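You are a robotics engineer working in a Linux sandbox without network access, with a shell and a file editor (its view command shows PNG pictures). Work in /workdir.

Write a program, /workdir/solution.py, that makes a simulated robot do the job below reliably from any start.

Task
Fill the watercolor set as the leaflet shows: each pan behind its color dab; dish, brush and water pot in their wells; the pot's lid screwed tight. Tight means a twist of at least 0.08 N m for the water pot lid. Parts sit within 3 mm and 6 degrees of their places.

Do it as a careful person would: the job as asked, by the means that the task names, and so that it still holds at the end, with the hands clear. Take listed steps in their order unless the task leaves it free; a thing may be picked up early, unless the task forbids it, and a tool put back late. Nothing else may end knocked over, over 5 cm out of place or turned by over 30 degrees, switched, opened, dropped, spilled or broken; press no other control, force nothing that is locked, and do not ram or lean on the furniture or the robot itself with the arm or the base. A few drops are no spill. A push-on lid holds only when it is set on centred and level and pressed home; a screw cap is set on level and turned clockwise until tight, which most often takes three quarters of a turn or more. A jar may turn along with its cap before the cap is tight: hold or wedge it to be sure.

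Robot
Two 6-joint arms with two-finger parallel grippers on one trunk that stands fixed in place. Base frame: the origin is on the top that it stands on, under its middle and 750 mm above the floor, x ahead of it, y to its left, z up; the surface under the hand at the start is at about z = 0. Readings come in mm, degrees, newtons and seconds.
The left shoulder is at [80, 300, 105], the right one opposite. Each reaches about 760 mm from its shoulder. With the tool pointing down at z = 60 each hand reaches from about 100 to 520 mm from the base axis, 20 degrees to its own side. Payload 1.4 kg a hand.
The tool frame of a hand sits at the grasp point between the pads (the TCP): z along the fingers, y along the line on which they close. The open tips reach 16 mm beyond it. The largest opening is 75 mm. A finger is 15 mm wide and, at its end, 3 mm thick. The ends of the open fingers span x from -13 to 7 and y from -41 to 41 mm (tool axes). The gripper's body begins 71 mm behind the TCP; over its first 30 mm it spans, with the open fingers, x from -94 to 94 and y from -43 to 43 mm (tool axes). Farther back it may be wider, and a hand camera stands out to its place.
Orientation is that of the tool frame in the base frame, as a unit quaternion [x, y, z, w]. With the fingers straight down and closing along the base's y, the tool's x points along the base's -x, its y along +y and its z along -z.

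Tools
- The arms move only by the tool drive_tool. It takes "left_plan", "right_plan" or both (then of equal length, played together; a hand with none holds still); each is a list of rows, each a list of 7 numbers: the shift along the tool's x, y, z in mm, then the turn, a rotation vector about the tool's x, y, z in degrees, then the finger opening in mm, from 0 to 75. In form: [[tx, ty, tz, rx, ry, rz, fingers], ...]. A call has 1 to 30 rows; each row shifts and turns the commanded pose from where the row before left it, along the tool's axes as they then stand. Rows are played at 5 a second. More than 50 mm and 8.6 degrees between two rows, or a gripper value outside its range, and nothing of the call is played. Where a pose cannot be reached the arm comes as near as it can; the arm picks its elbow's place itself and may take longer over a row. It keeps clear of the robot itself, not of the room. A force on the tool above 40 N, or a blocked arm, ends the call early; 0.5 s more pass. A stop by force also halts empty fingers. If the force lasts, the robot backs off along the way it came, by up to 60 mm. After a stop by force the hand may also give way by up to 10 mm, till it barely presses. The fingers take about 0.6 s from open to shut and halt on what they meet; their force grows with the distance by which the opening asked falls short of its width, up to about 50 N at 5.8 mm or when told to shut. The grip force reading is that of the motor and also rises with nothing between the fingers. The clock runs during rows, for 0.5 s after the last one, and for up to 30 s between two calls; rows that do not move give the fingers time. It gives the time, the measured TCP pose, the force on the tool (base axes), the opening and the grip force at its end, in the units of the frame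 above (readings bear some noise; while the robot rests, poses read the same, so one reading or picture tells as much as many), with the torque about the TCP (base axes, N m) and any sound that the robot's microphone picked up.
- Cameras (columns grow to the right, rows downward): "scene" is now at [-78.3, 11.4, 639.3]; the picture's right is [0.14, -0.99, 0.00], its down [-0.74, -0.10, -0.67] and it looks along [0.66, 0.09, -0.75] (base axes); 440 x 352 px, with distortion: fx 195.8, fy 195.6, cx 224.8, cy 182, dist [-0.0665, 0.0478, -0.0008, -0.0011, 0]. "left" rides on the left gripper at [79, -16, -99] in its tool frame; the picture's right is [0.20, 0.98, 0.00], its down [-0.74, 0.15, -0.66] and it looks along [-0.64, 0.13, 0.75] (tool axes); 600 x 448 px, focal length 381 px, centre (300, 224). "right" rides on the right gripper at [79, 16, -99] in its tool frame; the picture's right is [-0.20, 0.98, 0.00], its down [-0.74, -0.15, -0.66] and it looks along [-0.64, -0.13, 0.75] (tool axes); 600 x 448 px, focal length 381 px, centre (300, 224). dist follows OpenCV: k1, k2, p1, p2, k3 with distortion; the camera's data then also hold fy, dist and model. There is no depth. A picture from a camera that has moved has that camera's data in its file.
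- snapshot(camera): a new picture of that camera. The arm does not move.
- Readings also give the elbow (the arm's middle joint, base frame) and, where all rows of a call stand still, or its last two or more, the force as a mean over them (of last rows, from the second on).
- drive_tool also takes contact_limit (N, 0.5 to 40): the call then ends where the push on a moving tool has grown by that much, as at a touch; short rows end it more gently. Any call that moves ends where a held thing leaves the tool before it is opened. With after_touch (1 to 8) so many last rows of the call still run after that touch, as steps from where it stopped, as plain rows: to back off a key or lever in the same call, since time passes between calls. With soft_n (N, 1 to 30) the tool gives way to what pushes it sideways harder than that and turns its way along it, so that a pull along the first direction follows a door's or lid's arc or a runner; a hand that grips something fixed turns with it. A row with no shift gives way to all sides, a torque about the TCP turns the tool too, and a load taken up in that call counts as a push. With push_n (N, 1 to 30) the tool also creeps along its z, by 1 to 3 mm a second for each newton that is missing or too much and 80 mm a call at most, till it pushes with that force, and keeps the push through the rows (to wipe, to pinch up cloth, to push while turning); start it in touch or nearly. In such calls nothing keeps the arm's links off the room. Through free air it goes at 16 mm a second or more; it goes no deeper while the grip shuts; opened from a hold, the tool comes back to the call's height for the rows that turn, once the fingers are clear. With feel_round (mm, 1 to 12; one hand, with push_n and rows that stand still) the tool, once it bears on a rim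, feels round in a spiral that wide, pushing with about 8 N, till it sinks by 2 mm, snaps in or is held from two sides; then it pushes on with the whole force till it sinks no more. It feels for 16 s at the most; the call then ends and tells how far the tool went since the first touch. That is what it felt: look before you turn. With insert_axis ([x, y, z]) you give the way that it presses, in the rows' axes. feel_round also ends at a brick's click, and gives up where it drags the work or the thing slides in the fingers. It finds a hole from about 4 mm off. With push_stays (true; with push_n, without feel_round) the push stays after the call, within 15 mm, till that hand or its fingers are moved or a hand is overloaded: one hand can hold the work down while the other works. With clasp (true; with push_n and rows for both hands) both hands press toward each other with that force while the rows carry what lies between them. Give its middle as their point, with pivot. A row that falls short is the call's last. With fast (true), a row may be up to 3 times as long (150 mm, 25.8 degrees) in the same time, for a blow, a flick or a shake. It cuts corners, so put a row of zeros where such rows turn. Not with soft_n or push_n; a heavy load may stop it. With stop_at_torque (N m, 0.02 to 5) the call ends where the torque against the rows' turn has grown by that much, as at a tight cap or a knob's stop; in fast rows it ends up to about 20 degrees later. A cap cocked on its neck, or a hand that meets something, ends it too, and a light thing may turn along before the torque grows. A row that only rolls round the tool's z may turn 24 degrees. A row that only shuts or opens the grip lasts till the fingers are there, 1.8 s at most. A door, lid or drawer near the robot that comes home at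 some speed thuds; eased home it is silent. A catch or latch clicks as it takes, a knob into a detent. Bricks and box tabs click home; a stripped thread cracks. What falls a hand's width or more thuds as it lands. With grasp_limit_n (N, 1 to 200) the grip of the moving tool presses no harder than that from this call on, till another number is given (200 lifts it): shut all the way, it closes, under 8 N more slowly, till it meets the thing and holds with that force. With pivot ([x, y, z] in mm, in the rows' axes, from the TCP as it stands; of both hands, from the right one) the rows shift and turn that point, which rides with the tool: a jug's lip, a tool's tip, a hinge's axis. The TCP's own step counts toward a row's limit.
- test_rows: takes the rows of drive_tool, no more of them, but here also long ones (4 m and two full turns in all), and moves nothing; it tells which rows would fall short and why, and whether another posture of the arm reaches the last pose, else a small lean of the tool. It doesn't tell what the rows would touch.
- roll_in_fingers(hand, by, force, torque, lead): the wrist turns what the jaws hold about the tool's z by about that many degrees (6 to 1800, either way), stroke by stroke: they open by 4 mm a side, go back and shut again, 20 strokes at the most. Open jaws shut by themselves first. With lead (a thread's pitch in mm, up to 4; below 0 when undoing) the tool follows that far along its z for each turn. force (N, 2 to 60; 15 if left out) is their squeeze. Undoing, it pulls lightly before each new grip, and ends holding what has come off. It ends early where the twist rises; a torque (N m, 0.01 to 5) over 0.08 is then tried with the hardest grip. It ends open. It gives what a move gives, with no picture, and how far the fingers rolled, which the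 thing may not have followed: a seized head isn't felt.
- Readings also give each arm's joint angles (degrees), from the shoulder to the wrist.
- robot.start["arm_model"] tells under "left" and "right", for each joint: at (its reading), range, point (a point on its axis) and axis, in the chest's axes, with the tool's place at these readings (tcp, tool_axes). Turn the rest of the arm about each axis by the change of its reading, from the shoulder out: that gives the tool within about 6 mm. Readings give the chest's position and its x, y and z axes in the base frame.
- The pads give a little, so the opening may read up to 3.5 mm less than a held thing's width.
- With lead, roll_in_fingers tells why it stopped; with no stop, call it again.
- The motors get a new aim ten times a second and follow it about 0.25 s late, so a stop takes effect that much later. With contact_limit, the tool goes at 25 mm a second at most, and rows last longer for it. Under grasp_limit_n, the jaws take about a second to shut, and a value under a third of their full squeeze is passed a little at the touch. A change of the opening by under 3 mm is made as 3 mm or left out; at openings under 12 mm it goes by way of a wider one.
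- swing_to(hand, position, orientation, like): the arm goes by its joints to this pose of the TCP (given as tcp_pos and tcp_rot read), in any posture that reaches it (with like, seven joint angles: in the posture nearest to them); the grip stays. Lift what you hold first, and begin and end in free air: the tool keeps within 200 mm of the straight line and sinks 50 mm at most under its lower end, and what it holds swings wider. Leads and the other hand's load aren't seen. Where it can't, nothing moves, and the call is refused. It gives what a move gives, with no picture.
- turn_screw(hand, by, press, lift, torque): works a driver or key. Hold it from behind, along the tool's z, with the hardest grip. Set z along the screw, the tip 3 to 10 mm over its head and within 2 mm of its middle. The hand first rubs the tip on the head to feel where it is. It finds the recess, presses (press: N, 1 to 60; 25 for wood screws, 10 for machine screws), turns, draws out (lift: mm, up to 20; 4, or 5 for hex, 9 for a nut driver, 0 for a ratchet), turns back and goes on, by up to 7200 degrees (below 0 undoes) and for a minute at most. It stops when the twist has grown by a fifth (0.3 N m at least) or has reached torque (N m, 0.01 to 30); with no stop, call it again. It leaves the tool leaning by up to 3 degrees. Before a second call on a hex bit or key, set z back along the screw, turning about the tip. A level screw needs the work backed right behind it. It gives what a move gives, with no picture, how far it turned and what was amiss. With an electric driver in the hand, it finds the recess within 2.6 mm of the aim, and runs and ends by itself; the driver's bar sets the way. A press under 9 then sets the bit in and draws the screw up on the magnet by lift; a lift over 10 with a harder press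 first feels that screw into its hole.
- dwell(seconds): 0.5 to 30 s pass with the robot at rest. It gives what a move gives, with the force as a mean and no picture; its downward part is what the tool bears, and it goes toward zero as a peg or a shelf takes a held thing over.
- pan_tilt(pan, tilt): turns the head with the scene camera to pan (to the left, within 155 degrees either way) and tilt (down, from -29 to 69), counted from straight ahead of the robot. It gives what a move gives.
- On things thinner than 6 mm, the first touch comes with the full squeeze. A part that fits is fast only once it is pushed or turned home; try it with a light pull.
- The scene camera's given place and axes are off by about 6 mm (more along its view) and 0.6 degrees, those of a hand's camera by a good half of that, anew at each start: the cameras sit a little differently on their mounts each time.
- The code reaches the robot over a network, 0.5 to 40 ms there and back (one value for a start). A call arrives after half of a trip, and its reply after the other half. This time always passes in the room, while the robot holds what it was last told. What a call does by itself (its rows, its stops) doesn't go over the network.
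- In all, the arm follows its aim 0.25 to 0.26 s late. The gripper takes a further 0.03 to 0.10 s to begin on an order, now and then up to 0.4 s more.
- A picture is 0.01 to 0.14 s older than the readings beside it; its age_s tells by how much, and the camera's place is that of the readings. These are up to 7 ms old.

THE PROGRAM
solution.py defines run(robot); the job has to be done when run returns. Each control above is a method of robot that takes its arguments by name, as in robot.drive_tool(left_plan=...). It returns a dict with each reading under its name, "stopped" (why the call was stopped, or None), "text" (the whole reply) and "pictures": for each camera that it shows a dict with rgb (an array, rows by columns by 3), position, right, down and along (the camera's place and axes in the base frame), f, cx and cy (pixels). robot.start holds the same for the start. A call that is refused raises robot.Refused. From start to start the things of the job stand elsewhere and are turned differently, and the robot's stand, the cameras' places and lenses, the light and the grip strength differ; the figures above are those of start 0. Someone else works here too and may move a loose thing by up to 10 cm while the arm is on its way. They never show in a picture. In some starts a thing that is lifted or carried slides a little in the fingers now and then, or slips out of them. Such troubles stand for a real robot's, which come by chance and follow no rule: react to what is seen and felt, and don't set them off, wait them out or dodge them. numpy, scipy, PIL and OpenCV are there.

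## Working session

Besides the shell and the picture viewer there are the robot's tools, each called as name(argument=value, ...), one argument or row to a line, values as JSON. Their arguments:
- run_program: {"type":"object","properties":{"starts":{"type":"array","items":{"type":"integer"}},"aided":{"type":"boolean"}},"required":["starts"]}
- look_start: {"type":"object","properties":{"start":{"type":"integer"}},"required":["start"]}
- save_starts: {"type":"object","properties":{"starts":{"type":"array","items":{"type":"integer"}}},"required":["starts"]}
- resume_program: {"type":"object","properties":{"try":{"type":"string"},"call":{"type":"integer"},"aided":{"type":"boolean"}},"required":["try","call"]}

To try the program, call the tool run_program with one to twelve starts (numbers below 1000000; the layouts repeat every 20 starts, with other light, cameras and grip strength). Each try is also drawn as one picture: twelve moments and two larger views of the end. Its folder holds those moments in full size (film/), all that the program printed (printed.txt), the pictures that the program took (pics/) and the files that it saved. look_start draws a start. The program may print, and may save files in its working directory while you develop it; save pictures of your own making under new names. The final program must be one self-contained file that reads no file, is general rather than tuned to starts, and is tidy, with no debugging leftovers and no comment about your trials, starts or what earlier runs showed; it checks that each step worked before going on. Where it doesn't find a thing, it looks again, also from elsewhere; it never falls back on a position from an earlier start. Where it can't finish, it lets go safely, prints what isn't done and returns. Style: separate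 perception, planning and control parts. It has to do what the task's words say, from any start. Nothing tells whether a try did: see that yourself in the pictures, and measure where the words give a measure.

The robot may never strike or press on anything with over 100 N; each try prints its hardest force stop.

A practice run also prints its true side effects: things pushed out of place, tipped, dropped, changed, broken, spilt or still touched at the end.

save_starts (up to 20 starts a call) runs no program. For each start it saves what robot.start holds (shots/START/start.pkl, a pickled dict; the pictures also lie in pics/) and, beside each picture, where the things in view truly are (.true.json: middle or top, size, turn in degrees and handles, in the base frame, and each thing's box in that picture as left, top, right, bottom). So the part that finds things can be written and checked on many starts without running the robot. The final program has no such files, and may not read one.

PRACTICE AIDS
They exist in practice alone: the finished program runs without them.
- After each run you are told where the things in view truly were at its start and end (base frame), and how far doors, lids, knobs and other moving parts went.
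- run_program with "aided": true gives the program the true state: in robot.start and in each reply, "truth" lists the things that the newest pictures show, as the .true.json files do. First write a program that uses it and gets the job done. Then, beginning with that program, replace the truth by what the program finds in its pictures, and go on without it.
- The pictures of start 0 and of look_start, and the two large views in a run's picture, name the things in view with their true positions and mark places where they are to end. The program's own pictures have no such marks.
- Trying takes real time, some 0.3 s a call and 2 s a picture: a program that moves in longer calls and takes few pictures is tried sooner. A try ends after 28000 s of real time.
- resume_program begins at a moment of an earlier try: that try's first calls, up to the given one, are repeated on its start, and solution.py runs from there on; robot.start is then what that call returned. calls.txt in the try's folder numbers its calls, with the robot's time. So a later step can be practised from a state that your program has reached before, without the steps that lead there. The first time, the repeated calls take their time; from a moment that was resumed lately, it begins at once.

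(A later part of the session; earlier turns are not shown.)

```bash
cd /workdir; cat src/p6*.py
```

```text
# ======================================================================================
# Planning
# ======================================================================================

class Block(NamedTuple):
    """An obstacle: a box about a frame's origin whose upright edges may be rounded."""
    frame: np.ndarray
    half: tuple
    rounding: float = 0.0

    @staticmethod
    def upright(middle, half, top):
        return Block(pose((*middle, 0)), (*half, top))

    @staticmethod
    def around(part):
        shape = part.shape
        return Block(part.pose @ pose(shape.middle), (*shape.half, shape.height / 2), shape.rounding)

    def distances(self, points):
        beyond = np.abs((points - self.frame[:3, 3]) @ self.frame[:3, :3]) - self.half
        x, y, z = beyond[..., 0] + self.rounding, beyond[..., 1] + self.rounding, beyond[..., 2]
        level = np.hypot(x.clip(0), y.clip(0)) + np.minimum(np.maximum(x, y), 0) - self.rounding
        return np.hypot(level.clip(0), z.clip(0)) + np.minimum(np.maximum(level, z), 0)


FLOOR = [Block(pose((0, 0, -100)), (2000, 2000, 100)), Block.upright(BOARD_MIDDLE, BOARD_HALF, BOARD_TOP),
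         Block.upright((0, 0), HOLDER_HALF, HOLDER_TOP), Block.upright((0, 0), HOLDER_HALF + 8, BOARD_TOP + 9)]
RESTS = [Block.upright((REST_MIDDLE[0], side * (REST_HALF[1] - 4)), (REST_HALF[0], 4), REST_TOP) for side in (1, -1)]
LEAFLET = Block(pose((LEAFLET_FOOT, 0, 0), turn((0, LEAFLET_LEAN, 0))) @ pose((100, 0, 0)), (100, 2000, 300))
TIP = np.array([-0.5, 0.0, 14.5])  # where the fingertips press on a part, in the tool frame


def hand_points(gap):
    """Points on the outside of a hand with this opening, in the tool frame."""
    depths, *columns = np.array(FINGER_SECTIONS[::-1]).T
    points = []
    for z in (16, 11, 5, -3, -12, -30, -50):
        far, inner, outer = (np.interp(z, depths, column) for column in columns)
        xs = np.linspace(far, FINGER_NEAR_X, int((FINGER_NEAR_X - far) / (6 if z > 0 else 14)) + 2)
        points += itertools.product(xs, np.outer((1, -1), gap / 2 + np.array([inner, outer])).ravel(), [z])
    points += itertools.product(np.linspace(-94, 94, 7), (-43, -15, 15, 43), [-71])
    points += itertools.product((-125, 100), (-45, 0, 45), (-130, -200))
    return np.array(points, float)


def load_points(shape, held):
    """Points on the outside of a part that has this pose in the tool frame."""
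    shares = np.linspace(0, 1, 7 if shape is BRUSH else 2, endpoint=False)
    return place_points(held, np.vstack([shape.middle + (shape.corners - shape.middle) * (1 - share, 1, 1)
                                         for share in shares]))


def clearance(tools, points, blocks):
    """For each of a stack of tool poses, how far these points of the tool frame keep from the blocks."""
    result = np.full(len(tools), 60.0)
    span = np.linalg.norm(points, axis=1).max()
    for block in blocks:
        near = np.flatnonzero(block.distances(tools[:, :3, 3]) < (span if block is LEAFLET else 150))
        for some in np.array_split(near, 1 + len(near) // 2000):
            placed = points @ tools[some, :3, :3].transpose(0, 2, 1) + tools[some, None, :3, 3]
            result[some] = np.minimum(result[some], block.distances(placed).min(axis=1))
    return result


class Grips(NamedTuple):
    """Ways to hold a shape, by closing axis and by pitch about that axis."""
    tools: np.ndarray  # the tool's poses in the part's frame
    widths: list

    @staticmethod
    def of(shape):
        axes = [(np.eye(3), 2 * shape.half[1])]
        if shape is BRUSH:
            axes.append((turn((0, 0, 180)), 2 * shape.half[1]))
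        if shape is PAN:
            axes += [(turn((0, 0, 90)), 2 * shape.half[0]), (turn((90, 0, 0)), shape.height)]
        tools = [[pose(UP * (shape.height / 2 if axis[2, 1] > 0.5 else shape.grip_height), axis @ pointing_down(0, pitch))
                  @ pose(-TIP) for pitch in range(0, 360, 10)] for axis, _ in axes]
        return Grips(np.array(tools), [width for _, width in axes])


class Move(NamedTuple):
    """One pick and place: the part's poses before and after, and the tool's pose in its frame."""
    arm: "Arm"
    start: np.ndarray
    grip: np.ndarray
    width: float
    target: np.ndarray
    rest: np.ndarray  # where the part comes to rest at a stopover; None if the target is its seat


class Planner:
    HOVER, PICK_SLACK, RELEASE_SLACK = 38.0, 13.0, 5.0
    STOPOVER_COST = 3.0
    LID_OPENING = 2 * LID.half[1] + 14

    def __init__(self, scene, arms):
        self.scene, self.arms = scene, arms

    def obstacles(self, arm, ignore=()):
        """What the hand has to keep clear of, besides the floor."""
        blocks = [Block.around(part) for part in self.scene.parts if part not in ignore] + RESTS + [LEAFLET]
        for other in self.arms:
            blocks.append(Block.upright(other.foot[:2], (40, 105), 22))
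            if other is not arm:
                blocks.append(Block(other.parking @ pose((0, 0, -120)), (130, 70, 150)))
        return blocks

    def _costs(self, arm, tools, gap, others, blocks, steepest=50):
        """How awkward each tool pose is for this arm; others are shifts (set and tool axes) to be reached too."""
        shape, tools = tools.shape[:-2], tools.reshape(-1, 4, 4)
        tilts = np.degrees(np.arccos(np.clip(-tools[:, 2, 2], -1, 1)))
        open_ = np.flatnonzero(tilts <= steepest + 1)
        room = np.min([arm.room(shifted(tools[open_], outer) @ inner) for outer, inner in others], axis=0)
        open_, room = open_[room > 2], room[room > 2]
        points = hand_points(gap)
        beside, below = clearance(tools[open_], points, blocks), clearance(tools[open_], points, FLOOR)
        cost = (tilts[open_] / 28) ** 2 + 2 * (1 - room / 14).clip(0) ** 2 + 3 * (1 - beside / 7).clip(0) ** 2
        costs = np.full(len(tools), np.inf)
        costs[open_] = np.where((beside > 0.4) & (below > -3.5), cost + 0.4 * (2.5 - below).clip(0), np.inf)
        return costs.reshape(shape)

    def _grip_costs(self, part, frames, seat=None):
        """Costs by frame, arm, closing axis and pitch of holding the part there, and its best turn for each."""
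        grips, turns = Grips.of(part.shape), np.array(part.shape.turns)
        others = [(0, np.eye(4)), (UP * (seat.depth - seat.travel + 18 if seat else 25), np.eye(4)), (0, pose(-UP * self.HOVER))]
        slack, steepest = (self.RELEASE_SLACK, 0 if seat.shape is LID else 30) if seat else (self.PICK_SLACK, 50)
        costs = np.array([[self._costs(arm, (frames[:, None] @ turns)[:, :, None] @ tools, width + slack, others,
                                       self.obstacles(arm, [part]), steepest)
                           for tools, width in zip(*grips)] for arm in self.arms]).transpose(2, 0, 1, 4, 3)
        return costs.min(axis=-1), costs.argmin(axis=-1)

    def _stopovers(self, part):
        """Poses in which the part may be set down on free parts of the board."""
        shape, rotations = part.shape, turned_around([np.eye(3)], 15, 360 // part.shape.symmetry)
        if part.pose[2, 2] < 0.7 and not shape.round:
            lying = [turn((0, 90, 0))] + ([turn((90, 0, 0))] if shape is PAN else [])
            rotations += turned_around(lying, 15)
        spots = np.array(list(itertools.product((-65, -15, 35, 85), (-300, -240, -190, 190, 240, 300), [20])), float)
        blocks = [Block.around(other) for other in self.scene.parts if other is not part] + FLOOR[2:]
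        free = np.min([block.distances(spots) for block in blocks], axis=0) > np.hypot(*shape.half) + 14
        return np.array([shape.at(np.r_[spot[:2], shape.rest_height(rotation, spot)], rotation)
                         for spot in spots[free] for rotation in rotations]).reshape(-1, 4, 4)

    def move(self, part, seat, busy):
        """The first move of the cheapest way to bring a part to its seat, or None. busy is the arm in use."""
        grips, turns = Grips.of(part.shape), part.shape.turns
        (pick,), (pick_turns,) = self._grip_costs(part, part.pose[None])
        (place,), (place_turns,) = self._grip_costs(part, seat.landing[None], seat)
        pick = pick + np.array([0.0 if arm is busy else 0.3 for arm in self.arms])[:, None, None]
        onward = place
        stops = self._stopovers(part) if (pick + place).min() > self.STOPOVER_COST + 1 else []
        if len(stops):
            take, stop_turns = self._grip_costs(part, stops)
            slips = (0,) if part.pose[2, 2] > 0.7 else (0, 1, -1, 2, -2)  # set down askew, it rocks onto its face
            leave = np.array([np.roll(take, -slip, axis=-1) + 0.7 * abs(slip) for slip in slips])
            for _ in range(3):
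                values = (take + onward).min(axis=(1, 2, 3)) + self.STOPOVER_COST
                by_stop = leave + values[:, None, None, None]
                onward = np.minimum(place, by_stop.min(axis=(0, 1)))
        choice = side, axis, pitch = np.unravel_index((pick + onward).argmin(), pick.shape)
        if not np.isfinite(pick[choice] + onward[choice]):
            return None
        grip, target, rest = grips.tools[axis, pitch], seat.landing @ turns[place_turns[choice]], None
        if onward[choice] < place[choice]:
            slip, stop = np.unravel_index(by_stop[(..., *choice)].argmin(), by_stop.shape[:2])
            pitch = (pitch + slips[slip]) % grips.tools.shape[1]
            rest = stops[stop] @ turns[stop_turns[stop, side, axis, pitch]]
            target = rest @ grips.tools[axis, pitch] @ inverse(grip)
        return Move(self.arms[side], part.pose @ turns[pick_turns[choice]], grip, grips.widths[axis], target, rest)

    def widest_opening(self, arm, tool, part, width, most):
        """The widest opening, up to most beyond the part's width, at which the fingers keep off the neighbours."""
        for slack in np.arange(most, self.RELEASE_SLACK, -2):
            gap = min(width + slack, FULL_OPENING)
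            if clearance(tool[None], hand_points(gap), self.obstacles(arm, [part]))[0] > slack / 4:
                return gap
        return width + self.RELEASE_SLACK

    def route(self, arm, goal, gap):
        """Tool poses from where the hand is to goal, as low as the things in the way allow."""
        start = arm.tool
        first, last = arm.joints_for(start), arm.joints_for(goal)
        shares = np.linspace(0, 1, 2 + int(max(apart(start, goal)[0] / 20, np.abs(last - first).max() / 7)))[:, None]
        tools = np.array([arm.tool_for(joints) for joints in first + shares * (last - first)])
        tools[0], tools[-1] = start, goal
        line = start[:3, 3] + shares * (goal[:3, 3] - start[:3, 3]) - arm.foot
        radii = np.linalg.norm(line[:, :2], axis=1, keepdims=True)
        line[:, :2] *= np.maximum(min(radii[0, 0], radii[-1, 0], 230) / radii, 1)
        tools[:, :3, 3] = line + arm.foot

        points = hand_points(max(gap, arm.gap))
        if arm.load:
            points = np.vstack([points, load_points(arm.load.shape, arm.held)])
        blocks = [Block.around(part) for part in self.scene.parts] + FLOOR + RESTS
        blocks += [Block.upright(part.middle[:2], (125, 125), part.corners[:, 2].max())  # it may have been moved
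                   for part in self.scene.parts if ground_height(*part.middle[:2]) < HOLDER_TOP]
        lifts = np.arange(0, 100, 4.0)
        free = np.array([clearance(shifted(tools, UP * lift), points, blocks) for lift in lifts]) > 7
        heights = tools[:, 2, 3] + lifts[free.argmax(axis=0)]
        heights = np.max([np.r_[heights[1:], 0], heights, np.r_[0, heights[:-1]]], axis=0)
        tools[:, 2, 3] = np.minimum(np.maximum.accumulate(heights), np.maximum.accumulate(heights[::-1])[::-1])
        return arm.within_reach([*tools, goal])

    def spot_for_load(self, arm):
        """A pose on the board in which the hand can set down its load as it holds it, or None."""
        frames = (self._stopovers(arm.load)[:, None] @ np.array(arm.load.shape.turns)).reshape(-1, 4, 4)
        tools, others = frames @ inverse(arm.held), [(0, np.eye(4)), (UP * 25, np.eye(4)), (0, pose(-UP * self.HOVER))]
        costs = self._costs(arm, tools, arm.load_width() + self.PICK_SLACK, others, self.obstacles(arm), 60)
        costs += np.abs(arm.joints_for(tools) - arm.joints_for(arm.tool)).max(axis=-1) / 100
        return frames[costs.argmin()] if np.isfinite(costs).any() else None

    def ways_in(self, arm, seat, target):
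        """The corners (or edges) with which the load can dip into its seat, the easiest first."""
        ways = [(0, 1), (0, -1), (1, 0), (-1, 0)] if seat.shape.round else list(itertools.product((1, -1), repeat=2))
        ease = {}
        for signs in ways:
            tools = np.array(self.entry(seat, target, signs)) @ inverse(arm.held)
            room = arm.room(tools).min()
            beside = clearance(tools, hand_points(arm.load_width()), self.obstacles(arm) + FLOOR).min()
            if room > -1 and beside > -5:
                ease[signs] = min(room, 10) / 10 + min(beside, 2) / 4
        return sorted(ease, key=ease.get, reverse=True)

    @staticmethod
    def brush_entry(target):
        """Poses of the brush on its way into its slot: the handle's end dips in and slides against the slot's
        end. The fingers are wider than the slot, so the brush falls the last bit."""
        end = BRUSH.half[0] * X_AXIS
        return [target @ pose((-push, 0, height) - end, turn((0, -lean, 0))) @ pose(end)
                for push, height, lean in ((-2.5, 10, 3.7), (-2.5, 1, 3.7), (4, 1, 3.7), (2.5, 0.3, 1.2))]

    @staticmethod
    def entry(seat, target, signs):
        """Poses of a part on its way into a close-fitting seat: one corner (or edge) dips in first, slides
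        against the wall, and guides the rest in."""
        shape, slack, dip = seat.shape, 2.8, 3.3
        low = np.r_[np.multiply(signs, shape.half), 0]
        runs = np.multiply(shape.half, 1 if shape.round else 2) - (0 if shape.round else slack)
        slopes = np.degrees(np.arctan(3.6 / runs)) * signs
        lean = np.array([-slopes[1], slopes[0], 0])

        def station(push, height, share):
            return target @ pose(low + np.r_[np.multiply(push, signs), height], turn(share * lean)) @ pose(-low)

        return [station(-slack, seat.depth + 5, 1), station(-slack, seat.depth - dip, 1), station(4.5, seat.depth - dip, 1),
                station(3.5, seat.depth - dip - 1.5, 0.4), station(1.5, -0.5, 0), station(0, -1.5, 0)]

    def stroke(self, arm, seat):
        """The widest run of yaws, in clockwise order, through which the hand can turn the seated lid."""
        fitting = []
        for yaw in range(180, -180, -6):
            tools = np.array([self.lid_grip(seat, yaw, height) for height in (0, seat.travel + 4)])
            fitting.append((yaw, arm.room(tools).min() > 3 and abs(arm.joints_for(tools[0])[5]) < 80
                            and clearance(tools, hand_points(FULL_OPENING), [LEAFLET]).min() > 10))
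        runs = [[yaw for yaw, _ in run] for fits, run in itertools.groupby(fitting, lambda pair: pair[1]) if fits]
        return max(runs, key=len, default=[])

    @staticmethod
    def lid_grip(seat, yaw, height):
        return pose(seat.goal[:3, 3] + UP * (LID.grip_height + height), pointing_down(yaw)) @ pose(-TIP)


class Lookouts:
    """The poses from which an arm can look at the work area, and the cells that each of them shows."""
    GAP = 30.0
    CELLS = np.array(list(itertools.product(np.arange(-185, 150, 20), np.arange(-520, 521, 20), [Ground.LEVEL])))
    ON_HOLDER = (np.abs(CELLS[:, :2]) < HOLDER_HALF).all(axis=1)
    LIKELIHOOD = np.where((np.abs(CELLS[:, :2] - BOARD_MIDDLE) < BOARD_HALF).all(axis=1), 1.0, 0.15)

    def __init__(self, arm, planner):
        tools = []
        for x, y, z in itertools.product(range(-140, 141, 35), range(-480, 481, 40), (100, 125)):
            heading = np.degrees(np.arctan2(y - arm.foot[1], x - arm.foot[0]))
            tools += [pose((x, y, z), pointing_down(heading + yaw, pitch))
                      for yaw in (-50, 0, 50) for pitch in ((-20, -8, 5) if z == 100 else (0, 15))]
        tools = np.array(tools)
        tools = tools[arm.room(tools) > 8]
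        self.tools = tools[clearance(tools, hand_points(self.GAP), planner.obstacles(arm)) > 30]
        self.arm, self.joints = arm, arm.joints_for(self.tools)

        lens = Picture(arm.lens, arm.mount)
        clear = np.zeros(lens.size[::-1], np.uint8)
        clear[1:lens.BODY_ROW, 1:-1] = 1
        for piece in finger_pieces(self.GAP):
            cv2.fillConvexPoly(clear, cv2.convexHull(lens.project(piece).clip(-999, 1999).astype(np.int32)), 0)
        margins = cv2.distanceTransform(clear, cv2.DIST_L2, 3)
        local = (self.CELLS - self.tools[:, None, :3, 3]) @ self.tools[:, :3, :3]
        ranges = np.linalg.norm(local - lens.eye, axis=-1)
        self.shows = (sample(margins, lens.project(local).clip(-5, 999))[..., 0] * ranges / lens.focal > 24) & (ranges < 285)
        self.nearness = 200 / ranges

    @classmethod
    def near(cls, place, radius):
        """Weights that fall off with a cell's distance from this place."""
        return np.exp(-(np.linalg.norm(cls.CELLS[:, :2] - place[:2], axis=1) / radius) ** 2)

    def around_holder(self, count):
        """High lookouts that show much of the holder, each in a posture unlike those before."""
        shown = (self.shows @ self.ON_HOLDER.astype(float)) * (self.tools[:, 2, 3] > 110)
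        chosen, good = [shown.argmax()], np.flatnonzero(shown > 0.6 * shown.max())
        while len(chosen) < count:
            unlike = np.linalg.norm(self.joints[good, None] - self.joints[chosen], axis=2).min(axis=1)
            chosen.append(good[(unlike * shown[good]).argmax()])
        return chosen

    def worths(self, weights, tried):
        """How much weight each lookout shows, less for a far view, a long way and one like those tried."""
        ways = np.abs(self.joints - self.arm.joints_for(self.arm.tool)).max(axis=1)
        fresh = np.linalg.norm(self.tools[:, None, :3, 3] - self.tools[tried, :3, 3], axis=2).min(axis=1, initial=99) > 60
        return (self.shows * self.nearness) @ weights * fresh / (1 + ways / 200)
```

```bash
cd /workdir; cat src/p8*.py
```

```text
# ======================================================================================
# Control: the job
# ======================================================================================

class Job:
    ROUNDS, ATTEMPTS, SEARCH_LOOKS = 3, 8, 200
    LIFT = 16.0  # a load waits this high over its well
    TIGHT = 0.22  # N m

    def __init__(self, robot, base):
        self.scene = Scene()
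        self.arms = [Arm(robot, hand, base) for hand in ("left", "right")]
        self.planner = Planner(self.scene, self.arms)
        self.lookouts = {}
        self.busy = None  # the arm that is not parked
        self.unseen, self.looks_left = Lookouts.LIKELIHOOD.copy(), self.SEARCH_LOOKS
        self.lid_tight = False

    # ---- moving and looking

    def park(self):
        if self.busy:
            self.travel(self.busy, self.busy.parking, Lookouts.GAP)

    def travel(self, arm, tool, opening=None):
        if arm is not self.busy:
            self.park()
            self.busy = arm
        route = self.planner.route(arm, tool, opening or arm.gap)
        if not arm.follow(route, opening):
            arm.barred.append(tool)
            raise Setback(f"the {arm.hand} arm was stopped on its way")
        arm.settle(route[-1], 6.0, 3.0)

    def look(self, arm):
        picture, usable = arm.picture(self.scene.solids(1.5))
        if not usable:
            return
        ground = Ground(picture, arm.board_color)
        arm.board_color = ground.board_color
        if arm.load:
            arm.measure_load(picture)
            ground.hide(place_points(picture.camera @ inverse(arm.mount) @ arm.held, arm.load.shape.corners))
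        self.scene.observe(ground)

    def visit(self, arm, index):
        lookouts = self.lookouts[arm]
        self.unseen[lookouts.shows[index]] *= 0.05
        try:
            self.travel(arm, lookouts.tools[index], Lookouts.GAP)
        except Setback as setback:
            print(f"looking around: {setback}")
        self.look(self.busy)

    def prepare(self):
        """Draws both hands back, then calibrates each arm on views of the holder from several sides."""
        for arm in self.arms:
            arm.follow(arm.within_reach([shifted(arm.tool, -100 * X_AXIS)]))
            arm.calibrate_mount()
            arm.follow(self.planner.route(arm, arm.parking, arm.gap))
        for arm in self.arms:
            self.lookouts[arm] = Lookouts(arm, self.planner)
            for index in self.lookouts[arm].around_holder(10):
                self.visit(arm, index)
                if arm.fixes >= 5:
                    break
            self.lookouts[arm] = Lookouts(arm, self.planner)

    def take_stock(self, looks):
        """Confirms the parts that are in doubt, and takes up to so many looks for those that are missing."""
        scene = self.scene
        for step in range(looks + 16):
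            if scene.lost:
                self.unseen = Lookouts.LIKELIHOOD + 30 * sum(Lookouts.near(place, 70) for place in scene.lost)
                scene.lost.clear()
            doubtful = [part for part in scene.parts if not part.confirmed]
            if doubtful:
                self.inspect(min(doubtful, key=lambda part: np.linalg.norm(part.middle - self.busy.tool[:3, 3])))
            elif step < looks and self.looks_left and any(scene.is_missing(seat.shape) for seat in scene.seats):
                self.looks_left -= 1
                self.visit(*self.best_lookout(self.unseen))
            else:
                return

    def best_lookout(self, weights, tried=()):
        """The arm and the lookout that show most of these weights, unlike those tried."""
        worths = [self.lookouts[arm].worths(weights, [index for other, index in tried if other is arm])
                  * (1 if arm is self.busy else 0.6) for arm in self.arms]
        side = np.argmax([worth.max() for worth in worths])
        return self.arms[side], worths[side].argmax()

    def inspect(self, part):
        """Makes sure of a part's pose with a close look, or else forgets the part."""
        tried = []
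        for _ in range(3):
            weights = Lookouts.near(part.middle, 45 if part.shape is BRUSH else 20)
            for other in self.scene.parts:
                weights += 0.15 * Lookouts.near(other.middle, 20) * (not other.confirmed)
            tried.append(self.best_lookout(weights, tried))
            self.visit(*tried[-1])
            if part.confirmed or part not in self.scene.parts:
                return
        self.scene.forget(part)

    # ---- handling

    def pick(self, part, seat, move):
        arm, shape = move.arm, part.shape
        opening = self.planner.widest_opening(arm, move.start @ move.grip, part, move.width, 25)
        self.travel(arm, move.start @ move.grip @ pose(-UP * Planner.HOVER), opening)
        part.range = np.inf
        self.look(arm)
        if (part not in self.scene.parts or not part.confirmed or self.scene.seat_for(part) is not seat
                or np.any(np.greater(shape.apart(part.pose, move.start), 8))):
            raise Setback(f"the {shape.name} is not as it was seen before")
        start = shape.nearest_turn(part.pose, move.start)
        tool = start @ move.grip
        part.range = np.inf
        arm.settle(tool @ pose(-UP * (shape.height - shape.grip_height + 10)), 2.0, 1.5)
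        arm.settle(tool, contact_limit=12)
        arm.grip(shape.grip_force)
        if not -4.5 < arm.gap - move.width < 2.5:
            arm.drive([], opening)
            arm.follow([tool @ pose(-UP * Planner.HOVER)])
            arm.barred.append(tool)
            raise Setback(f"the fingers missed the {shape.name}")
        twist = twist_between(inverse(move.grip), inverse(arm.tool) @ start)
        arm.load, arm.held = part, nudged(inverse(move.grip), twist * (1, 0, 1, 0, 1, 0))
        self.scene.take(part)
        if not arm.follow([shifted(tool, UP * 25)]):
            raise Setback(f"the {shape.name} could not be lifted")

    def carry(self, arm, frame):
        """Brings the load to this pose and sees there how it lies in the fingers."""
        self.travel(arm, frame @ inverse(arm.held))
        self.look(arm)

    def insert(self, arm, seat, target):
        """Feels the load into its seat, and tries another corner if it hangs on the rim."""
        tried = []
        while ways := [signs for signs in self.planner.ways_in(arm, seat, target) if signs not in tried]:
            tried.append(ways[0])
            arm.ease_load(self.planner.entry(seat, target, ways[0]))
            self.look(arm)
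            distance, angle = seat.shape.apart(arm.load_pose, target)
            if distance < 2.0 and angle < 3.5:
                return
            arm.follow([shifted(arm.tool, UP * (seat.depth + 5))])
            self.carry(arm, shifted(target, UP * (seat.depth + self.LIFT)))
        raise Setback(f"the {seat.shape.name} does not go in")

    def cap(self, arm, target):
        """Sets the lid level on the neck, which leaves it 1 mm of play. Once down it catches and would lift the pot."""
        def miss():
            return twist_between(target, arm.load_pose)

        for _ in range(5):
            for _ in range(3):
                arm.settle(shifted(target, UP * 5.5) @ inverse(arm.held), 0.6)
                self.look(arm)
                if np.hypot(*miss()[:2]) < 0.8 and np.hypot(*miss()[3:5]) < 1.5:
                    break
            arm.follow([shifted(target, UP * -1.5) @ inverse(arm.held)], step=2.0)
            self.look(arm)
            if miss()[2] < 1.2 and np.hypot(*miss()[3:5]) < 4:
                return

    def lay(self, arm, target):
        """Brings the load over a free spot and lowers it there."""
        self.carry(arm, shifted(target, UP * self.LIFT))
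        tool = target @ inverse(arm.held)
        for height in (5, 0):
            arm.settle(shifted(tool, UP * height), contact_limit=12)

    def let_go(self, arm, expected):
        """Opens the fingers, takes the hand off the load and looks at what it has left."""
        part = arm.load
        arm.drive([], self.planner.widest_opening(arm, arm.tool, part, arm.load_width(), 13))
        arm.load = None
        self.scene.put(part, expected)
        self.draw_back(arm)

    def draw_back(self, arm):
        lifted = shifted(arm.tool, UP * 12)
        arm.follow(arm.within_reach([lifted, lifted @ pose(UP * (12 - Planner.HOVER))]))
        arm.drive([], arm.opening + 15)
        self.look(arm)

    def transfer(self, part, seat, move):
        arm, target = move.arm, move.target
        self.pick(part, seat, move)
        if move.rest is not None:
            self.lay(arm, target)
        else:
            self.carry(arm, shifted(target, UP * (seat.depth - seat.travel + self.LIFT)))
            if seat.shape is BRUSH:
                arm.ease_load(self.planner.brush_entry(target))
            elif seat.shape is LID:
                self.cap(arm, target)
            else:
                self.insert(arm, seat, target)
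        self.let_go(arm, target if move.rest is None else move.rest)

    def set_aside(self, arm):
        """Puts the load on a free spot of the board, or else down to where it is."""
        spot = self.planner.spot_for_load(arm)
        if spot is None:
            spot = arm.load_pose
            spot[2, 3] -= max(min(z - ground_height(x, y) for x, y, z in place_points(spot, arm.load.shape.corners)), 0)
        arm.follow(arm.within_reach([shifted(arm.tool, UP * 15)]))
        self.lay(arm, spot)
        self.let_go(arm, arm.load_pose)

    def screw(self, lid, seat):
        """Turns the lid clockwise, stroke by stroke, until it resists twice in a row; the well holds the pot."""
        arm, yaws = max(((arm, self.planner.stroke(arm, seat)) for arm in self.arms),
                        key=lambda option: len(option[1]) + 4 * (option[0] is self.busy))
        if len(yaws) < 5:
            raise Setback("no hand can turn the lid")
        self.travel(arm, Planner.lid_grip(seat, yaws[0], seat.travel + 20), Planner.LID_OPENING)
        self.look(arm)
        if lid not in self.scene.parts or not seat.bears(lid.pose):
            raise Setback("the lid is not on the pot")
        lid.pose, lid.range = shifted(seat.goal, UP * np.clip(lid.pose[2, 3] - seat.goal[2, 3], 0, seat.travel)), np.inf
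        span = yaws[0] - yaws[-1]
        if self.lid_tight:  # tight, yet not down: it is cocked and has to be undone first
            for _ in range(1 + 500 // span):
                self.turn_lid(arm, lid, seat, yaws[::-1], 4 * self.TIGHT)
        self.lid_tight = resisted = False
        for _ in range(1200 // span):
            before = resisted
            turned, resisted = self.turn_lid(arm, lid, seat, yaws, self.TIGHT)
            if before and resisted and turned < 30:
                self.lid_tight = True
                break
        self.draw_back(arm)

    @staticmethod
    def turn_lid(arm, lid, seat, yaws, torque):
        """One stroke through these yaws; tells how far it went clockwise, and whether this torque ended it."""
        height = lid.pose[2, 3] - seat.goal[2, 3]
        way_back = np.linspace(np.clip(arm.yaw, min(yaws), max(yaws)), yaws[0], 12)
        arm.follow([Planner.lid_grip(seat, yaw, height) for yaw in way_back], Planner.LID_OPENING)
        arm.settle(Planner.lid_grip(seat, yaws[0], height), 1.5, 1.5)
        arm.grip(LID.grip_force)
        held = abs(arm.gap - 2 * LID.half[1]) < 4
        heights = np.clip(height - (yaws[0] - np.array(yaws)) * LID_LEAD / 360, 0, seat.travel) - 1.5
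        try:
            free = held and arm.follow([Planner.lid_grip(seat, *step) for step in zip(yaws, heights)], stop_at_torque=torque)
        finally:
            arm.drive([], Planner.LID_OPENING)
        if not held:
            raise Setback("the fingers missed the lid")
        turned = yaws[0] - arm.yaw
        lid.pose = shifted(seat.goal, UP * np.clip(height - turned * LID_LEAD / 360, 0, seat.travel))
        return turned, not free

    def recover(self):
        """Frees the hand after a setback: sets its load aside, or notes where it was lost."""
        arm = self.busy
        for _ in range(3):
            try:
                if arm.has_load():
                    self.set_aside(arm)
                return self.drop_load(arm)
            except Setback as setback:
                print(f"freeing the hand: {setback}")
        self.drop_load(arm)

    def drop_load(self, arm):
        """Opens the fingers where they are; a load that was in them has to be found again."""
        if arm.load:
            arm.drive([], arm.load_width() + Planner.PICK_SLACK)
            self.scene.put(arm.load, arm.load_pose)
            self.scene.forget(arm.load)
            arm.load = None

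    # ---- the order of work

    def is_done(self, seat):
        return self.scene.is_filled(seat) and (seat.shape is not LID or self.lid_tight)

    def undone(self):
        return [seat for seat in self.scene.seats if not self.is_done(seat)]

    def advance(self, seat, part):
        """Takes the next step toward having this part in its seat."""
        if seat.shape is LID and seat.bears(part.pose):
            return self.screw(part, seat)
        self.lid_tight &= seat.shape is not LID
        intruder = self.scene.in_the_way(seat, part)
        if intruder:
            part, seat = intruder, self.scene.seat_for(intruder)
        move = self.planner.move(part, seat, self.busy)
        if move is None:
            part.range = np.inf
            for arm in self.arms:
                arm.barred.clear()
        elif intruder:
            self.pick(part, seat, move)
            self.set_aside(move.arm)
        else:
            self.transfer(part, seat, move)

    def fill(self, seat):
        for arm in self.arms:
            arm.barred.clear()
        for _ in range(self.ATTEMPTS):
            try:
                self.take_stock(30 if self.scene.lost or self.scene.is_missing(seat.shape) else 0)
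                part = self.scene.part_for(seat)
                if part is None or self.is_done(seat) or (seat.base and not self.is_done(seat.base)):
                    return
                self.advance(seat, part)
            except Setback as setback:
                print(f"{seat.name}: {setback}")
                self.recover()

    def review(self):
        """Looks at every part once more; the pot cannot have moved under a lid that is in place."""
        for part in self.scene.parts:
            if part.shape is not POT:
                part.range = np.inf
        self.take_stock(0)

    def work(self):
        self.prepare()
        for _ in range(self.ROUNDS):
            for seat in self.undone():
                self.fill(seat)
            self.review()
            if not self.undone():
                break
        self.park()


def survey(robot):
    """The set frame in the base frame, or None if the head doesn't see the holder whichever way it looks."""
    holder = find_holder(robot.start["pictures"]["scene"])
    for pan, tilt in ((0, 55), (25, 55), (-25, 55), (0, 40), (50, 55), (-50, 55)):
        if holder is None:
            robot.pan_tilt(pan=pan, tilt=tilt)
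            holder = find_holder(robot.snapshot(camera="scene")["pictures"]["scene"])
    return holder


def run(robot):
    holder = survey(robot)
    if holder is None:
        print("Not done: the holder was not found.")
        return
    job = Job(robot, inverse(holder))
    try:
        job.work()
    except (Setback, robot.Refused) as trouble:
        print(f"Stopped: {trouble}")
        job.recover()
    names = [seat.name for seat in job.undone()]
    print(f"Not done: {', '.join(names)}." if names else "The set is filled and the lid is tight.")
```

```bash
cd /workdir/dev; cat t14.py; echo -----; cat t22.py; echo -----; cat t23.py; echo ----; cat ds.py; echo ----; cat devtrace.py; echo ----; cat spoil.py; echo ----; cat sm.sh; ls ../runs | tail -60
```

```text
# detection from scratch vs truth
from ds import *
import sys,time,collections
cnt=collections.Counter(); t0=time.time()
step=int(sys.argv[1])
for f in sorted(sum([glob.glob(f'/workdir/runs/{p}/rec.pkl') for p in sys.argv[2:]],[])):
    run=f.split('/')[-2]; r=rec(run); allT={}
    for l in r['looks'][4::step]:
        if l['origin'] is None or not l['truth'] or l['load']: continue
        T=truths(l); eye=l['camera'][:3,3]
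        P,_=pic(run,l['pic']); g=Ground(P,l['board']); P0,_=pic(run,l['pic'])
        want=[(sh,fr,tilt) for sh,fr,tilt in T if np.linalg.norm(place_points(fr,sh.middle)-eye)<275 and unit(eye-place_points(fr,sh.middle))[2]>0.4 and share(P0,sh,fr,T)>0.9 and ground_height(*fr[:2,3])<25]
        if not any(tilt>5 or (sh is not PAN and sh is not BRUSH and "025" not in run and "018" not in run) for sh,_,tilt in want): continue
        sc=Scene(); sc.observe(g)
        for sh,fr,tilt in want:
            m=place_points(fr,sh.middle); ok=any(p.shape is sh and np.linalg.norm(p.middle-m)<6 and abs(angle_between(p.pose[:3,2],UP)-tilt)<12 for p in sc.parts)
            cnt[sh.name,int(round(tilt/45)*45),ok]+=1
            if not ok: print('miss',run,l['pic'],sh.name,m,tilt,f'd{np.linalg.norm(m-eye):.0f}',[(round(np.linalg.norm(p.middle-m)),round(angle_between(p.pose[:3,2],UP))) for p in sc.parts if p.shape is sh and np.linalg.norm(p.middle-m)<25])
        for p in sc.parts:
            if not any(sh is p.shape and np.linalg.norm(place_points(fr,sh.middle)-p.middle)<9 for sh,fr,_ in T): print('false',run,l['pic'],p.shape.name,p.middle,p.pose[:3,2]); cnt['false']+=1
    rec.cache_clear()
print(sorted(cnt.items(),key=str),time.time()-t0)
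-----
# contrast of the marked face, for parts whose true tilt is 0 or 180
import sys
from ds import *
HOLLOW=ring_edges((0,0),13.6,0.2,BRIGHTER,20)
def contrast(P,fr,mark):
    e=mark.placed(fr); e=e.select(P.shows(e.points))
    if len(e.points)<0.4*len(mark.points): return None
    px,n=P.trace(e); off,st=P.crossings(px,n,e.change,2.0)
    lum=sample(P.rgb,px[:,None]).mean(axis=-1)[:,0]
    s=st[:,0]/(lum+10)
    return np.percentile(s,[30,50,70]).tolist()+[np.median(st[:,0])]
rows=[]
for run in sys.argv[1:]:
    r=rec(run)
    for l in r['looks'][::2] if '025' not in run else r['looks']:
        if l['truth'] is None or l['origin'] is None: continue
        try: P,l=pic(run,l['pic'])
        except Exception: continue
        T=truths(l)
        P.blockers+= [HOLDER_SOLID]
        for i,(sh,fr,tilt) in enumerate(T):
            if sh not in (PAN,DISH,LID) or tilt not in (0,180): continue
            mid=place_points(fr,sh.middle); d=np.linalg.norm(mid-P.eye)
            if d>300 or mid[2]>34 and sh is not LID or share(P,sh,fr,T)<0.85: continue
            if l['load']==sh.name and np.linalg.norm(mid-(l['camera']@inverse(l['mount']))[:3,3])<30: continue
            f=fit_part(P,sh,fr,spread([1]*3,[1,1,2]),(4,2)); 
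            if f.support<0.45: continue
            fr=f.pose; facing=unit(P.eye-place_points(fr,UP*sh.height))[2]
            c=contrast(P,fr@LID_FLIP if False else (fr@pose(UP*12,turn((180,0,0))) if sh is LID else fr),{PAN:PAN.PAINT,DISH:DISH.INSIDE,LID:HOLLOW}[sh])
            if c is None: continue
            col=P.color_at(place_points(fr,np.array([[x,y,sh.height] for x in (-8,-3,3,8) for y in (-5,0,5)],float)))
            rows.append((run,l['pic'],sh.name,tilt,d,facing,f.support,c,col,mid))
pickle.dump(rows,open(f'face_{os.getpid()}.pkl','wb'))
-----
# per-edge-point support at the best fit
from ds import *
import sys
ims=[];labs=[]
for a in sys.argv[1:]:
    run,k,name=a.split(':'); k=int(k); sh=SH[name]
    P,l=pic(run,k)
    for s,fr,tilt in truths(l):
        if s is not sh or tilt<5: continue
        mid=place_points(fr,sh.middle)
        if not P.shows(mid[None])[0]: continue
        rots=turned_around([turn((0,tilt,0)),turn((tilt,0,0))],10)
        f=max((fit_part(P,sh,sh.at(mid,r),spread([1]*3,[2,2,5]),(4,2)) for r in rots),key=lambda f:f.merit)
        e=sh.edges_at(f.pose,P.eye); e=e.select(P.shows(e.points))
        px,n=P.trace(e); off,st=P.crossings(px,n,e.change,2); sup=np.minimum(4*np.clip((st-2)/10,0,1),1)*np.exp(-(off/1.1)**2); sup=sup.max(1)
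        r=70 if sh in(DISH,POT) else 45; z=210/r
        im=crop(P,P.rgb.astype('u1'),mid,r,z); u=P.project(mid).astype(int)
        im=(255*(im/im.max())**0.8).astype('u1')
        for p,s_ in zip(px,sup): cv2.circle(im,tuple(((p-u+r+0.5)*z).astype(int).tolist()),2,(int(255*(1-s_)),int(255*s_),0),-1)
        ims.append(im); labs.append(f'{run[-3:]}:{k} {f.support:.2f}/{f.weakest:.2f}')
mont(ims,'../v/a.png',4,1,labs)
----
import pickle,glob,cv2,os,functools
from sol import *
from dbg import draw
from mont import mont
np.set_printoptions(precision=2,suppress=True,linewidth=200)
SH={s.name:s for s in (PAN,DISH,BRUSH,POT,LID)}
NAMES={'large watercolor pan':PAN,'square water pot':POT,'small mixing dish':DISH,'short wash brush':BRUSH,'water pot lid':LID}
@functools.cache
def rec(run):
    d=glob.glob(f'/workdir/runs/{run}')[0]
    r=pickle.load(open(d+'/rec.pkl','rb')); r['dir']=d; r['by']={l['pic']:l for l in r['looks']}; r['files']=sorted((f for f in glob.glob(d+'/pics/*.png') if '/000_' not in f),key=lambda f:int(os.path.basename(f).split('_')[0])); return r
def data(run,pic):
    r=rec(run); l=r['by'][pic]
    snaps=[i+1 for i,c in enumerate(r['calls']) if c[0]=='snapshot']; n=snaps[pic-1]
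    d=dict(r['calls'][n-1][2]['pictures'][l['hand']]); d['rgb']=cv2.imread(r['files'][pic-1])[:,:,::-1].copy(); return d
def pic(run,k):
    l=rec(run)['by'][k]; P=Picture(data(run,k),l['camera']); tool=l['camera']@inverse(l['mount'])
    gap=l['gap'] if not l['load'] else np.ptp(place_points(l['held'],SH[l['load']].corners)[:,1])
    P.blockers=[Solid(place_points(tool,c),1.2) for c in finger_pieces(gap)]
    return P,l
def overlay(P,parts,col=(0,255,0),im=None):
    for sh,fr in parts:
        im=draw(P,sh.edges_at(fr,P.eye),col,im)
    return P.rgb.astype('u1') if im is None else im
def crop(P,im,pt,r=60,z=3):
    u=P.project(pt).astype(int); im=np.pad(im,((r*3,r*3),(r*3,r*3),(0,0))); u=np.clip(u,-r,[600+r,448+r])+3*r
    return cv2.resize(im[u[1]-r:u[1]+r,u[0]-r:u[0]+r],None,fx=z,fy=z,interpolation=cv2.INTER_CUBIC)
def truths(l):
    out=[]
    for x in l['truth'] or []:
        sh=NAMES.get(x['name'])
        if sh is None: continue
        mid=np.array(x['centre'])-l['origin']
        if sh is BRUSH: mid=mid+[0.3,0,0]
        R=turn((0,0,x['yaw']+(90 if sh is PAN else 0)))
        out.append((sh,sh.at(mid,R),x['tilt'] if sh is not BRUSH else 0))
    return out
def share(P,sh,fr,others=()):
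    pts=sh.edges_at(fr,P.eye).points
    pts=pts[pts[:,2]>ground_height(*place_points(fr,sh.middle)[:2])-1]
    s=P.shows(pts)&in_sight(pts,P.eye,[HOLDER_SOLID]+[Solid(place_points(f,o.corners),0) for o,f,_ in others if f is not fr])
    return s.mean() if len(pts) else 0
----
"""dev-only logging around sol.py"""
import sys, time, pickle, copy, traceback, functools
import numpy as np
import sol
from sol import *
np.set_printoptions(precision=1, suppress=True, linewidth=200)
NAMES={'large watercolor pan':PAN,'square water pot':POT,'small mixing dish':DISH,'short wash brush':BRUSH,'water pot lid':LID}
class G: f=None; n=0; truth=None; origin=None; looks=[]; t=0; pic=0; job=None; t0=time.time()
def log(*a):
    print(f'[{G.n:3d} {G.t:5.0f}s]',*a,file=G.f,flush=True)
def strip(r):
    r=dict(r)
    if 'pictures' in r: r['pictures']={k:{a:b for a,b in v.items() if a!='rgb'} for k,v in r['pictures'].items()}
    return r
class Rec:
    def __init__(s,robot):
        s.robot=robot; s.start=robot.start; s.Refused=robot.Refused; s.calls=[]
        s.note(robot.start)
    def note(s,r):
        t=r.get('truth')
        if t:
            G.truth=t if isinstance(t,list) else t.get('things',t)
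            if G.origin is None:
                for x in G.truth:
                    if x['name']=='short wash brush': G.origin=np.array([x['centre'][0]-124.3,x['centre'][1],0])
                for x in G.truth:
                    if x['name']=='wooden pan holder': G.origin=np.array([x['centre'][0],x['centre'][1],0])
        G.t=r.get('t',G.t)
    def __getattr__(s,name):
        def call(**k):
            r=getattr(s.robot,name)(**k); G.n+=1
            s.calls.append((name,k,strip(r))); s.note(r)
            if name=='snapshot': G.pic+=1
            if 'out of reach' in r.get('text',''): log('   SHORT',[l[-120:] for l in r['text'].split('\n') if 'out of reach' in l])
            if r.get('stopped'): log('   STOP',name,str(r['stopped'])[:150])
            if 'sound' in r.get('text','').lower() or 'heard' in r.get('text','').lower(): log('   SOUND',[l for l in r['text'].split('\n') if 'sound' in l.lower() or 'heard' in l.lower()])
            return r
        return call
def true_near(shape,mid):
    if not G.truth or G.origin is None: return None
    c=[(np.linalg.norm(np.array(x['centre'])-G.origin-mid),i) for i,x in enumerate(G.truth) if NAMES.get(x['name']) is shape]
    if not c: return None
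    d,i=min(c); x=G.truth[i]
    return (np.array(x['centre'])-G.origin,x['yaw'],x['tilt']) if d<25 else None
def desc(shape,fr):
    m=place_points(fr,shape.middle); yaw=np.degrees(np.arctan2(fr[1,0],fr[0,0])); tilt=angle_between(fr[:3,2],UP)
    s=f'{shape.name} {m} y{yaw:.0f} t{tilt:.0f}'
    t=true_near(shape,m)
    if t:
        dy=(yaw-t[1]+45)%90-45
        s+=f' ERR{m-t[0]} dy{0 if shape.round else dy:.1f} tt{t[2]}'
    return s
def wrap(cls,name,before=None,after=None):
    old=getattr(cls,name)
    @functools.wraps(old)
    def new(self,*a,**k):
        c=before(self,*a,**k) if before else None
        t=time.process_time()
        r=old(self,*a,**k)
        if after: after(self,r,c,time.process_time()-t,*a,**k)
        return r
    setattr(cls,name,new)
def install():
    old=sol.locate
    def locate(p,d,s):
        G.fit=old(p,d,s); return G.fit
    sol.locate=locate
    def b_look(job,arm):
        G.job=job
        return {p:(p.pose.copy(),p.range) for p in job.scene.parts}, arm.tool, (None if arm.held is None else arm.held.copy())
    def a_look(job,r,c,dt,arm):
        old,tool,held=c; f=G.fit
        log(f'look {arm.hand} pic{G.pic} at {arm.tool[:3,3]} sup {f.support:.2f} n {f.count} corr {twist_between(tool,arm.tool)} cpu {dt:.1f} parts {len(job.scene.parts)}')
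        for p in job.scene.parts:
            if p not in old: log('     new',desc(p.shape,p.pose),f'r{p.range:.0f}')
            elif p.range!=old[p][1] and (old[p][1]==np.inf or p.range<190 and ground_height(*p.middle[:2])<25 or p.shape.apart(p.pose,old[p][0])[0]>3): log('     upd',desc(p.shape,p.pose),f'r{p.range:.0f}')
        for p in old:
            if p not in job.scene.parts: log('     GONE',desc(p.shape,p.pose))
        if arm.load and hasattr(G,'hfit'): log('     held',desc(arm.load.shape,G.camera@inverse(arm.mount)@arm.held),'d',twist_between(held,arm.held),f'sup {G.hfit.support:.2f} n {G.hfit.count}')
        G.looks.append(dict(pic=G.pic,n=G.n,hand=arm.hand,camera=G.camera,mount=arm.mount,gap=arm.gap,board=arm.board_color,before=[(p.shape.name,*old[p]) for p in old],
            after=[(p.shape.name,p.pose,p.range,p.paint.total,p.paint.weight) for p in job.scene.parts],load=arm.load and arm.load.shape.name,held0=held,held=arm.held,truth=G.truth,origin=G.origin,
            dabs=[(s.dab.total,s.dab.weight) for s in job.scene.seats[:12]]))
    wrap(Job,'look',b_look,a_look)
    def a_pic(arm,r,c,dt,*a): G.camera=r[0].camera
    wrap(Arm,'picture',None,a_pic)
    old_fp=sol.fit_part
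    def a_ml(arm,r,c,dt,*a): G.hfit=r
    wrap(Arm,'measure_load',None,a_ml)
    def a_move(pl,m,c,dt,part,seat,*a,**k):
        if m is None: log('PLAN none',seat and seat.name); return
        t0,t1=m.start@m.grip,m.target@m.grip
        log(f'PLAN {seat and seat.name}: {m.arm.hand} w{m.width} {desc(part.shape,part.pose)} tilt {angle_between(t0[:3,2],-UP):.0f}->{angle_between(t1[:3,2],-UP):.0f} rest {None if m.rest is None else m.rest[:3,3]} cpu {dt:.1f}')
    wrap(Planner,'move',None,a_move)
    def a_settle(arm,r,c,dt,tool,*a,**k): log(f'   settle {G.n-c} calls err {twist_between(tool,arm.tool)} F {arm.force}')
    wrap(Arm,'settle',lambda *a,**k:G.n,a_settle)
    def a_follow(arm,r,c,dt,tools,*a,**k):
        if len(tools)>1: log(f'   follow {len(tools)} err {twist_between(tools[-1],arm.tool)} F {arm.force} gap {arm.gap}'+(f' T {arm.torque[2]:.2f} yaw {arm.yaw:.0f}' if 'stop_at_torque' in k else ''))
    wrap(Arm,'follow',None,a_follow)
    wrap(Arm,'grip',None,lambda arm,*a,**k: log(f'   grip gap {arm.gap}'))
    wrap(Arm,'calibrate_mount',lambda arm:arm.mount,lambda arm,r,c,dt: log('mount',twist_between(c,arm.mount)))
    wrap(Job,'let_go',lambda job,arm,e: log('   release',twist_between(e,arm.tool@arm.held)))
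    wrap(Job,'fill',lambda job,seat:(save_state(job),log('FILL',seat.name)))
    wrap(Job,'review',lambda job:(save_state(job),log('FILL review')))
    wrap(Job,'screw',lambda job,*a:log('SCREW'))
    wrap(Job,'recover',lambda job,*a: log('RECOVER',sys.exc_info()[1]))
def save_state(job):
    robots=[a.robot for a in job.arms]; L=job.lookouts
    for a in job.arms: a.robot=None
    job.lookouts={}
    class Pk(pickle.Pickler):
        def persistent_id(s,o): return o.name if isinstance(o,Shape) else None
    Pk(open(f'state_{G.n}.pkl','wb')).dump((job,G.origin))
    job.lookouts=L
    for a,r in zip(job.arms,robots): a.robot=r
def load_state(path,robot):
    SH={s.name:s for s in (PAN,DISH,BRUSH,POT,LID)}
    class Un(pickle.Unpickler):
        def persistent_load(s,n): return SH[n]
    job,G.origin=Un(open(path,'rb')).load()
    for a in job.arms: a.robot=robot
    for a in job.arms: job.lookouts[a]=Lookouts(a,job.planner)
    return job
def run(robot,main=None):
    G.f=open('log.txt','w'); install(); rec=Rec(robot)
    try:
        import cfg
        cfg.main(rec)
    except Exception:
        traceback.print_exc(file=G.f); traceback.print_exc(limit=-3)
    finally:
        log('END real',round(time.time()-G.t0),'cpu',round(time.process_time())); G.f.flush()
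        pickle.dump(dict(start=dict(robot.start),calls=rec.calls,looks=G.looks),open('rec.pkl','wb'))
----
# practice only: turns parts over on purpose
import sol, devtrace
from sol import *
from devtrace import log,G
def tip(job,part,rotation,steep=0.0):
    pl,shape=job.planner,part.shape; grips=Grips.of(shape); turns=shape.turns
    spots=np.array(list(itertools.product((-65,-15,35,85),(-360,-300,-240,-190,190,240,300,360),[20])),float)
    blocks=[Block.around(o) for o in job.scene.parts if o is not part]+FLOOR[2:]
    free=np.min([b.distances(spots) for b in blocks],axis=0)>np.hypot(*shape.half)+10
    spots=sorted(spots[free],key=lambda s:np.linalg.norm(s-part.middle))[:4]
    stops=np.array([shape.at(np.r_[s[:2],shape.rest_height(r,s)],r) for s in spots for r in turned_around([turn(rotation)],30)])
    (pick,),(pt,)=pl._grip_costs(part,part.pose[None]); take,st=pl._grip_costs(part,stops)
    slips=(0,1,-1)
    total=np.array([pick+np.roll(take,-s,axis=-1)+1.5*abs(s) for s in slips])
    sl,stop,side,axis,pitch=np.unravel_index(total.argmin(),total.shape)
    log('SPOIL',shape.name,rotation,'cost',total.min(),'slip',slips[sl])
    if not np.isfinite(total.min()): return False
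    grip=grips.tools[axis,pitch]; p2=(pitch+slips[sl])%36
    rest=stops[stop]@turns[st[stop,side,axis,p2]]
    target=rest@grips.tools[axis,p2]@inverse(grip)
    move=Move(job.arms[side],part.pose@turns[pt[side,axis,pitch]],grip,grips.widths[axis],target,rest)
    try:
        job.transfer(part,job.scene.seat_for(part),move)
    except Setback as e:
        log('SPOIL failed',e); job.recover(); return False
    if part not in job.scene.parts:
        job.scene.parts[:]=[p for p in job.scene.parts if np.linalg.norm(p.middle-place_points(rest,shape.middle))>25]+[part]
    if shape.apart(part.pose,rest)[1]>30: part.pose=rest
    part.range=200; job.scene.lost.clear()
    return True
def views(job,place,n):
    tried=[]
    for _ in range(n):
        tried.append(job.best_lookout(Lookouts.near(place,25),tried)); job.visit(*tried[-1])
----
#!/bin/bash
# summary of runs
for d in /workdir/runs/$1*; do echo "== $(basename $d): $(tail -1 $d/log.txt) | looks $(grep -c '] look' $d/log.txt) gone $(grep -c GONE $d/log.txt) plans $(grep -c PLAN $d/log.txt) rests $(grep PLAN $d/log.txt | grep -vc 'rest None')"; cut -c1-160 $d/printed.txt | tail -${2:-8}; grep -E "STOP|SOUND|SHORT" $d/log.txt | grep -v "torque against" | cut -c1-170 | head -${2:-8}; done
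003_start0
004_start0
004_start13
004_start15
005_start9
006_start0
007_start0
008_start0
009_start0
010_start0
011_start0
011_start1
011_start2
011_start5
012_start2
013_start1
013_start13
013_start2
013_start5
014_start0
014_start13
015_start1
015_start14
015_start5
015_start7
016_start23
016_start27
016_start34
016_start35
017_start40
017_start44
017_start46
017_start48
017_start49
017_start50
017_start51
017_start52
017_start56
017_start57
017_start58
017_start59
018_start60
018_start64
018_start67
018_start70
018_start75
018_start76
023_start100
023_start110
023_start67
023_start74
024_start102
024_start118
024_start119
024_start123
024_start139
024_start74
025_start110
025_start119
025_start60
```

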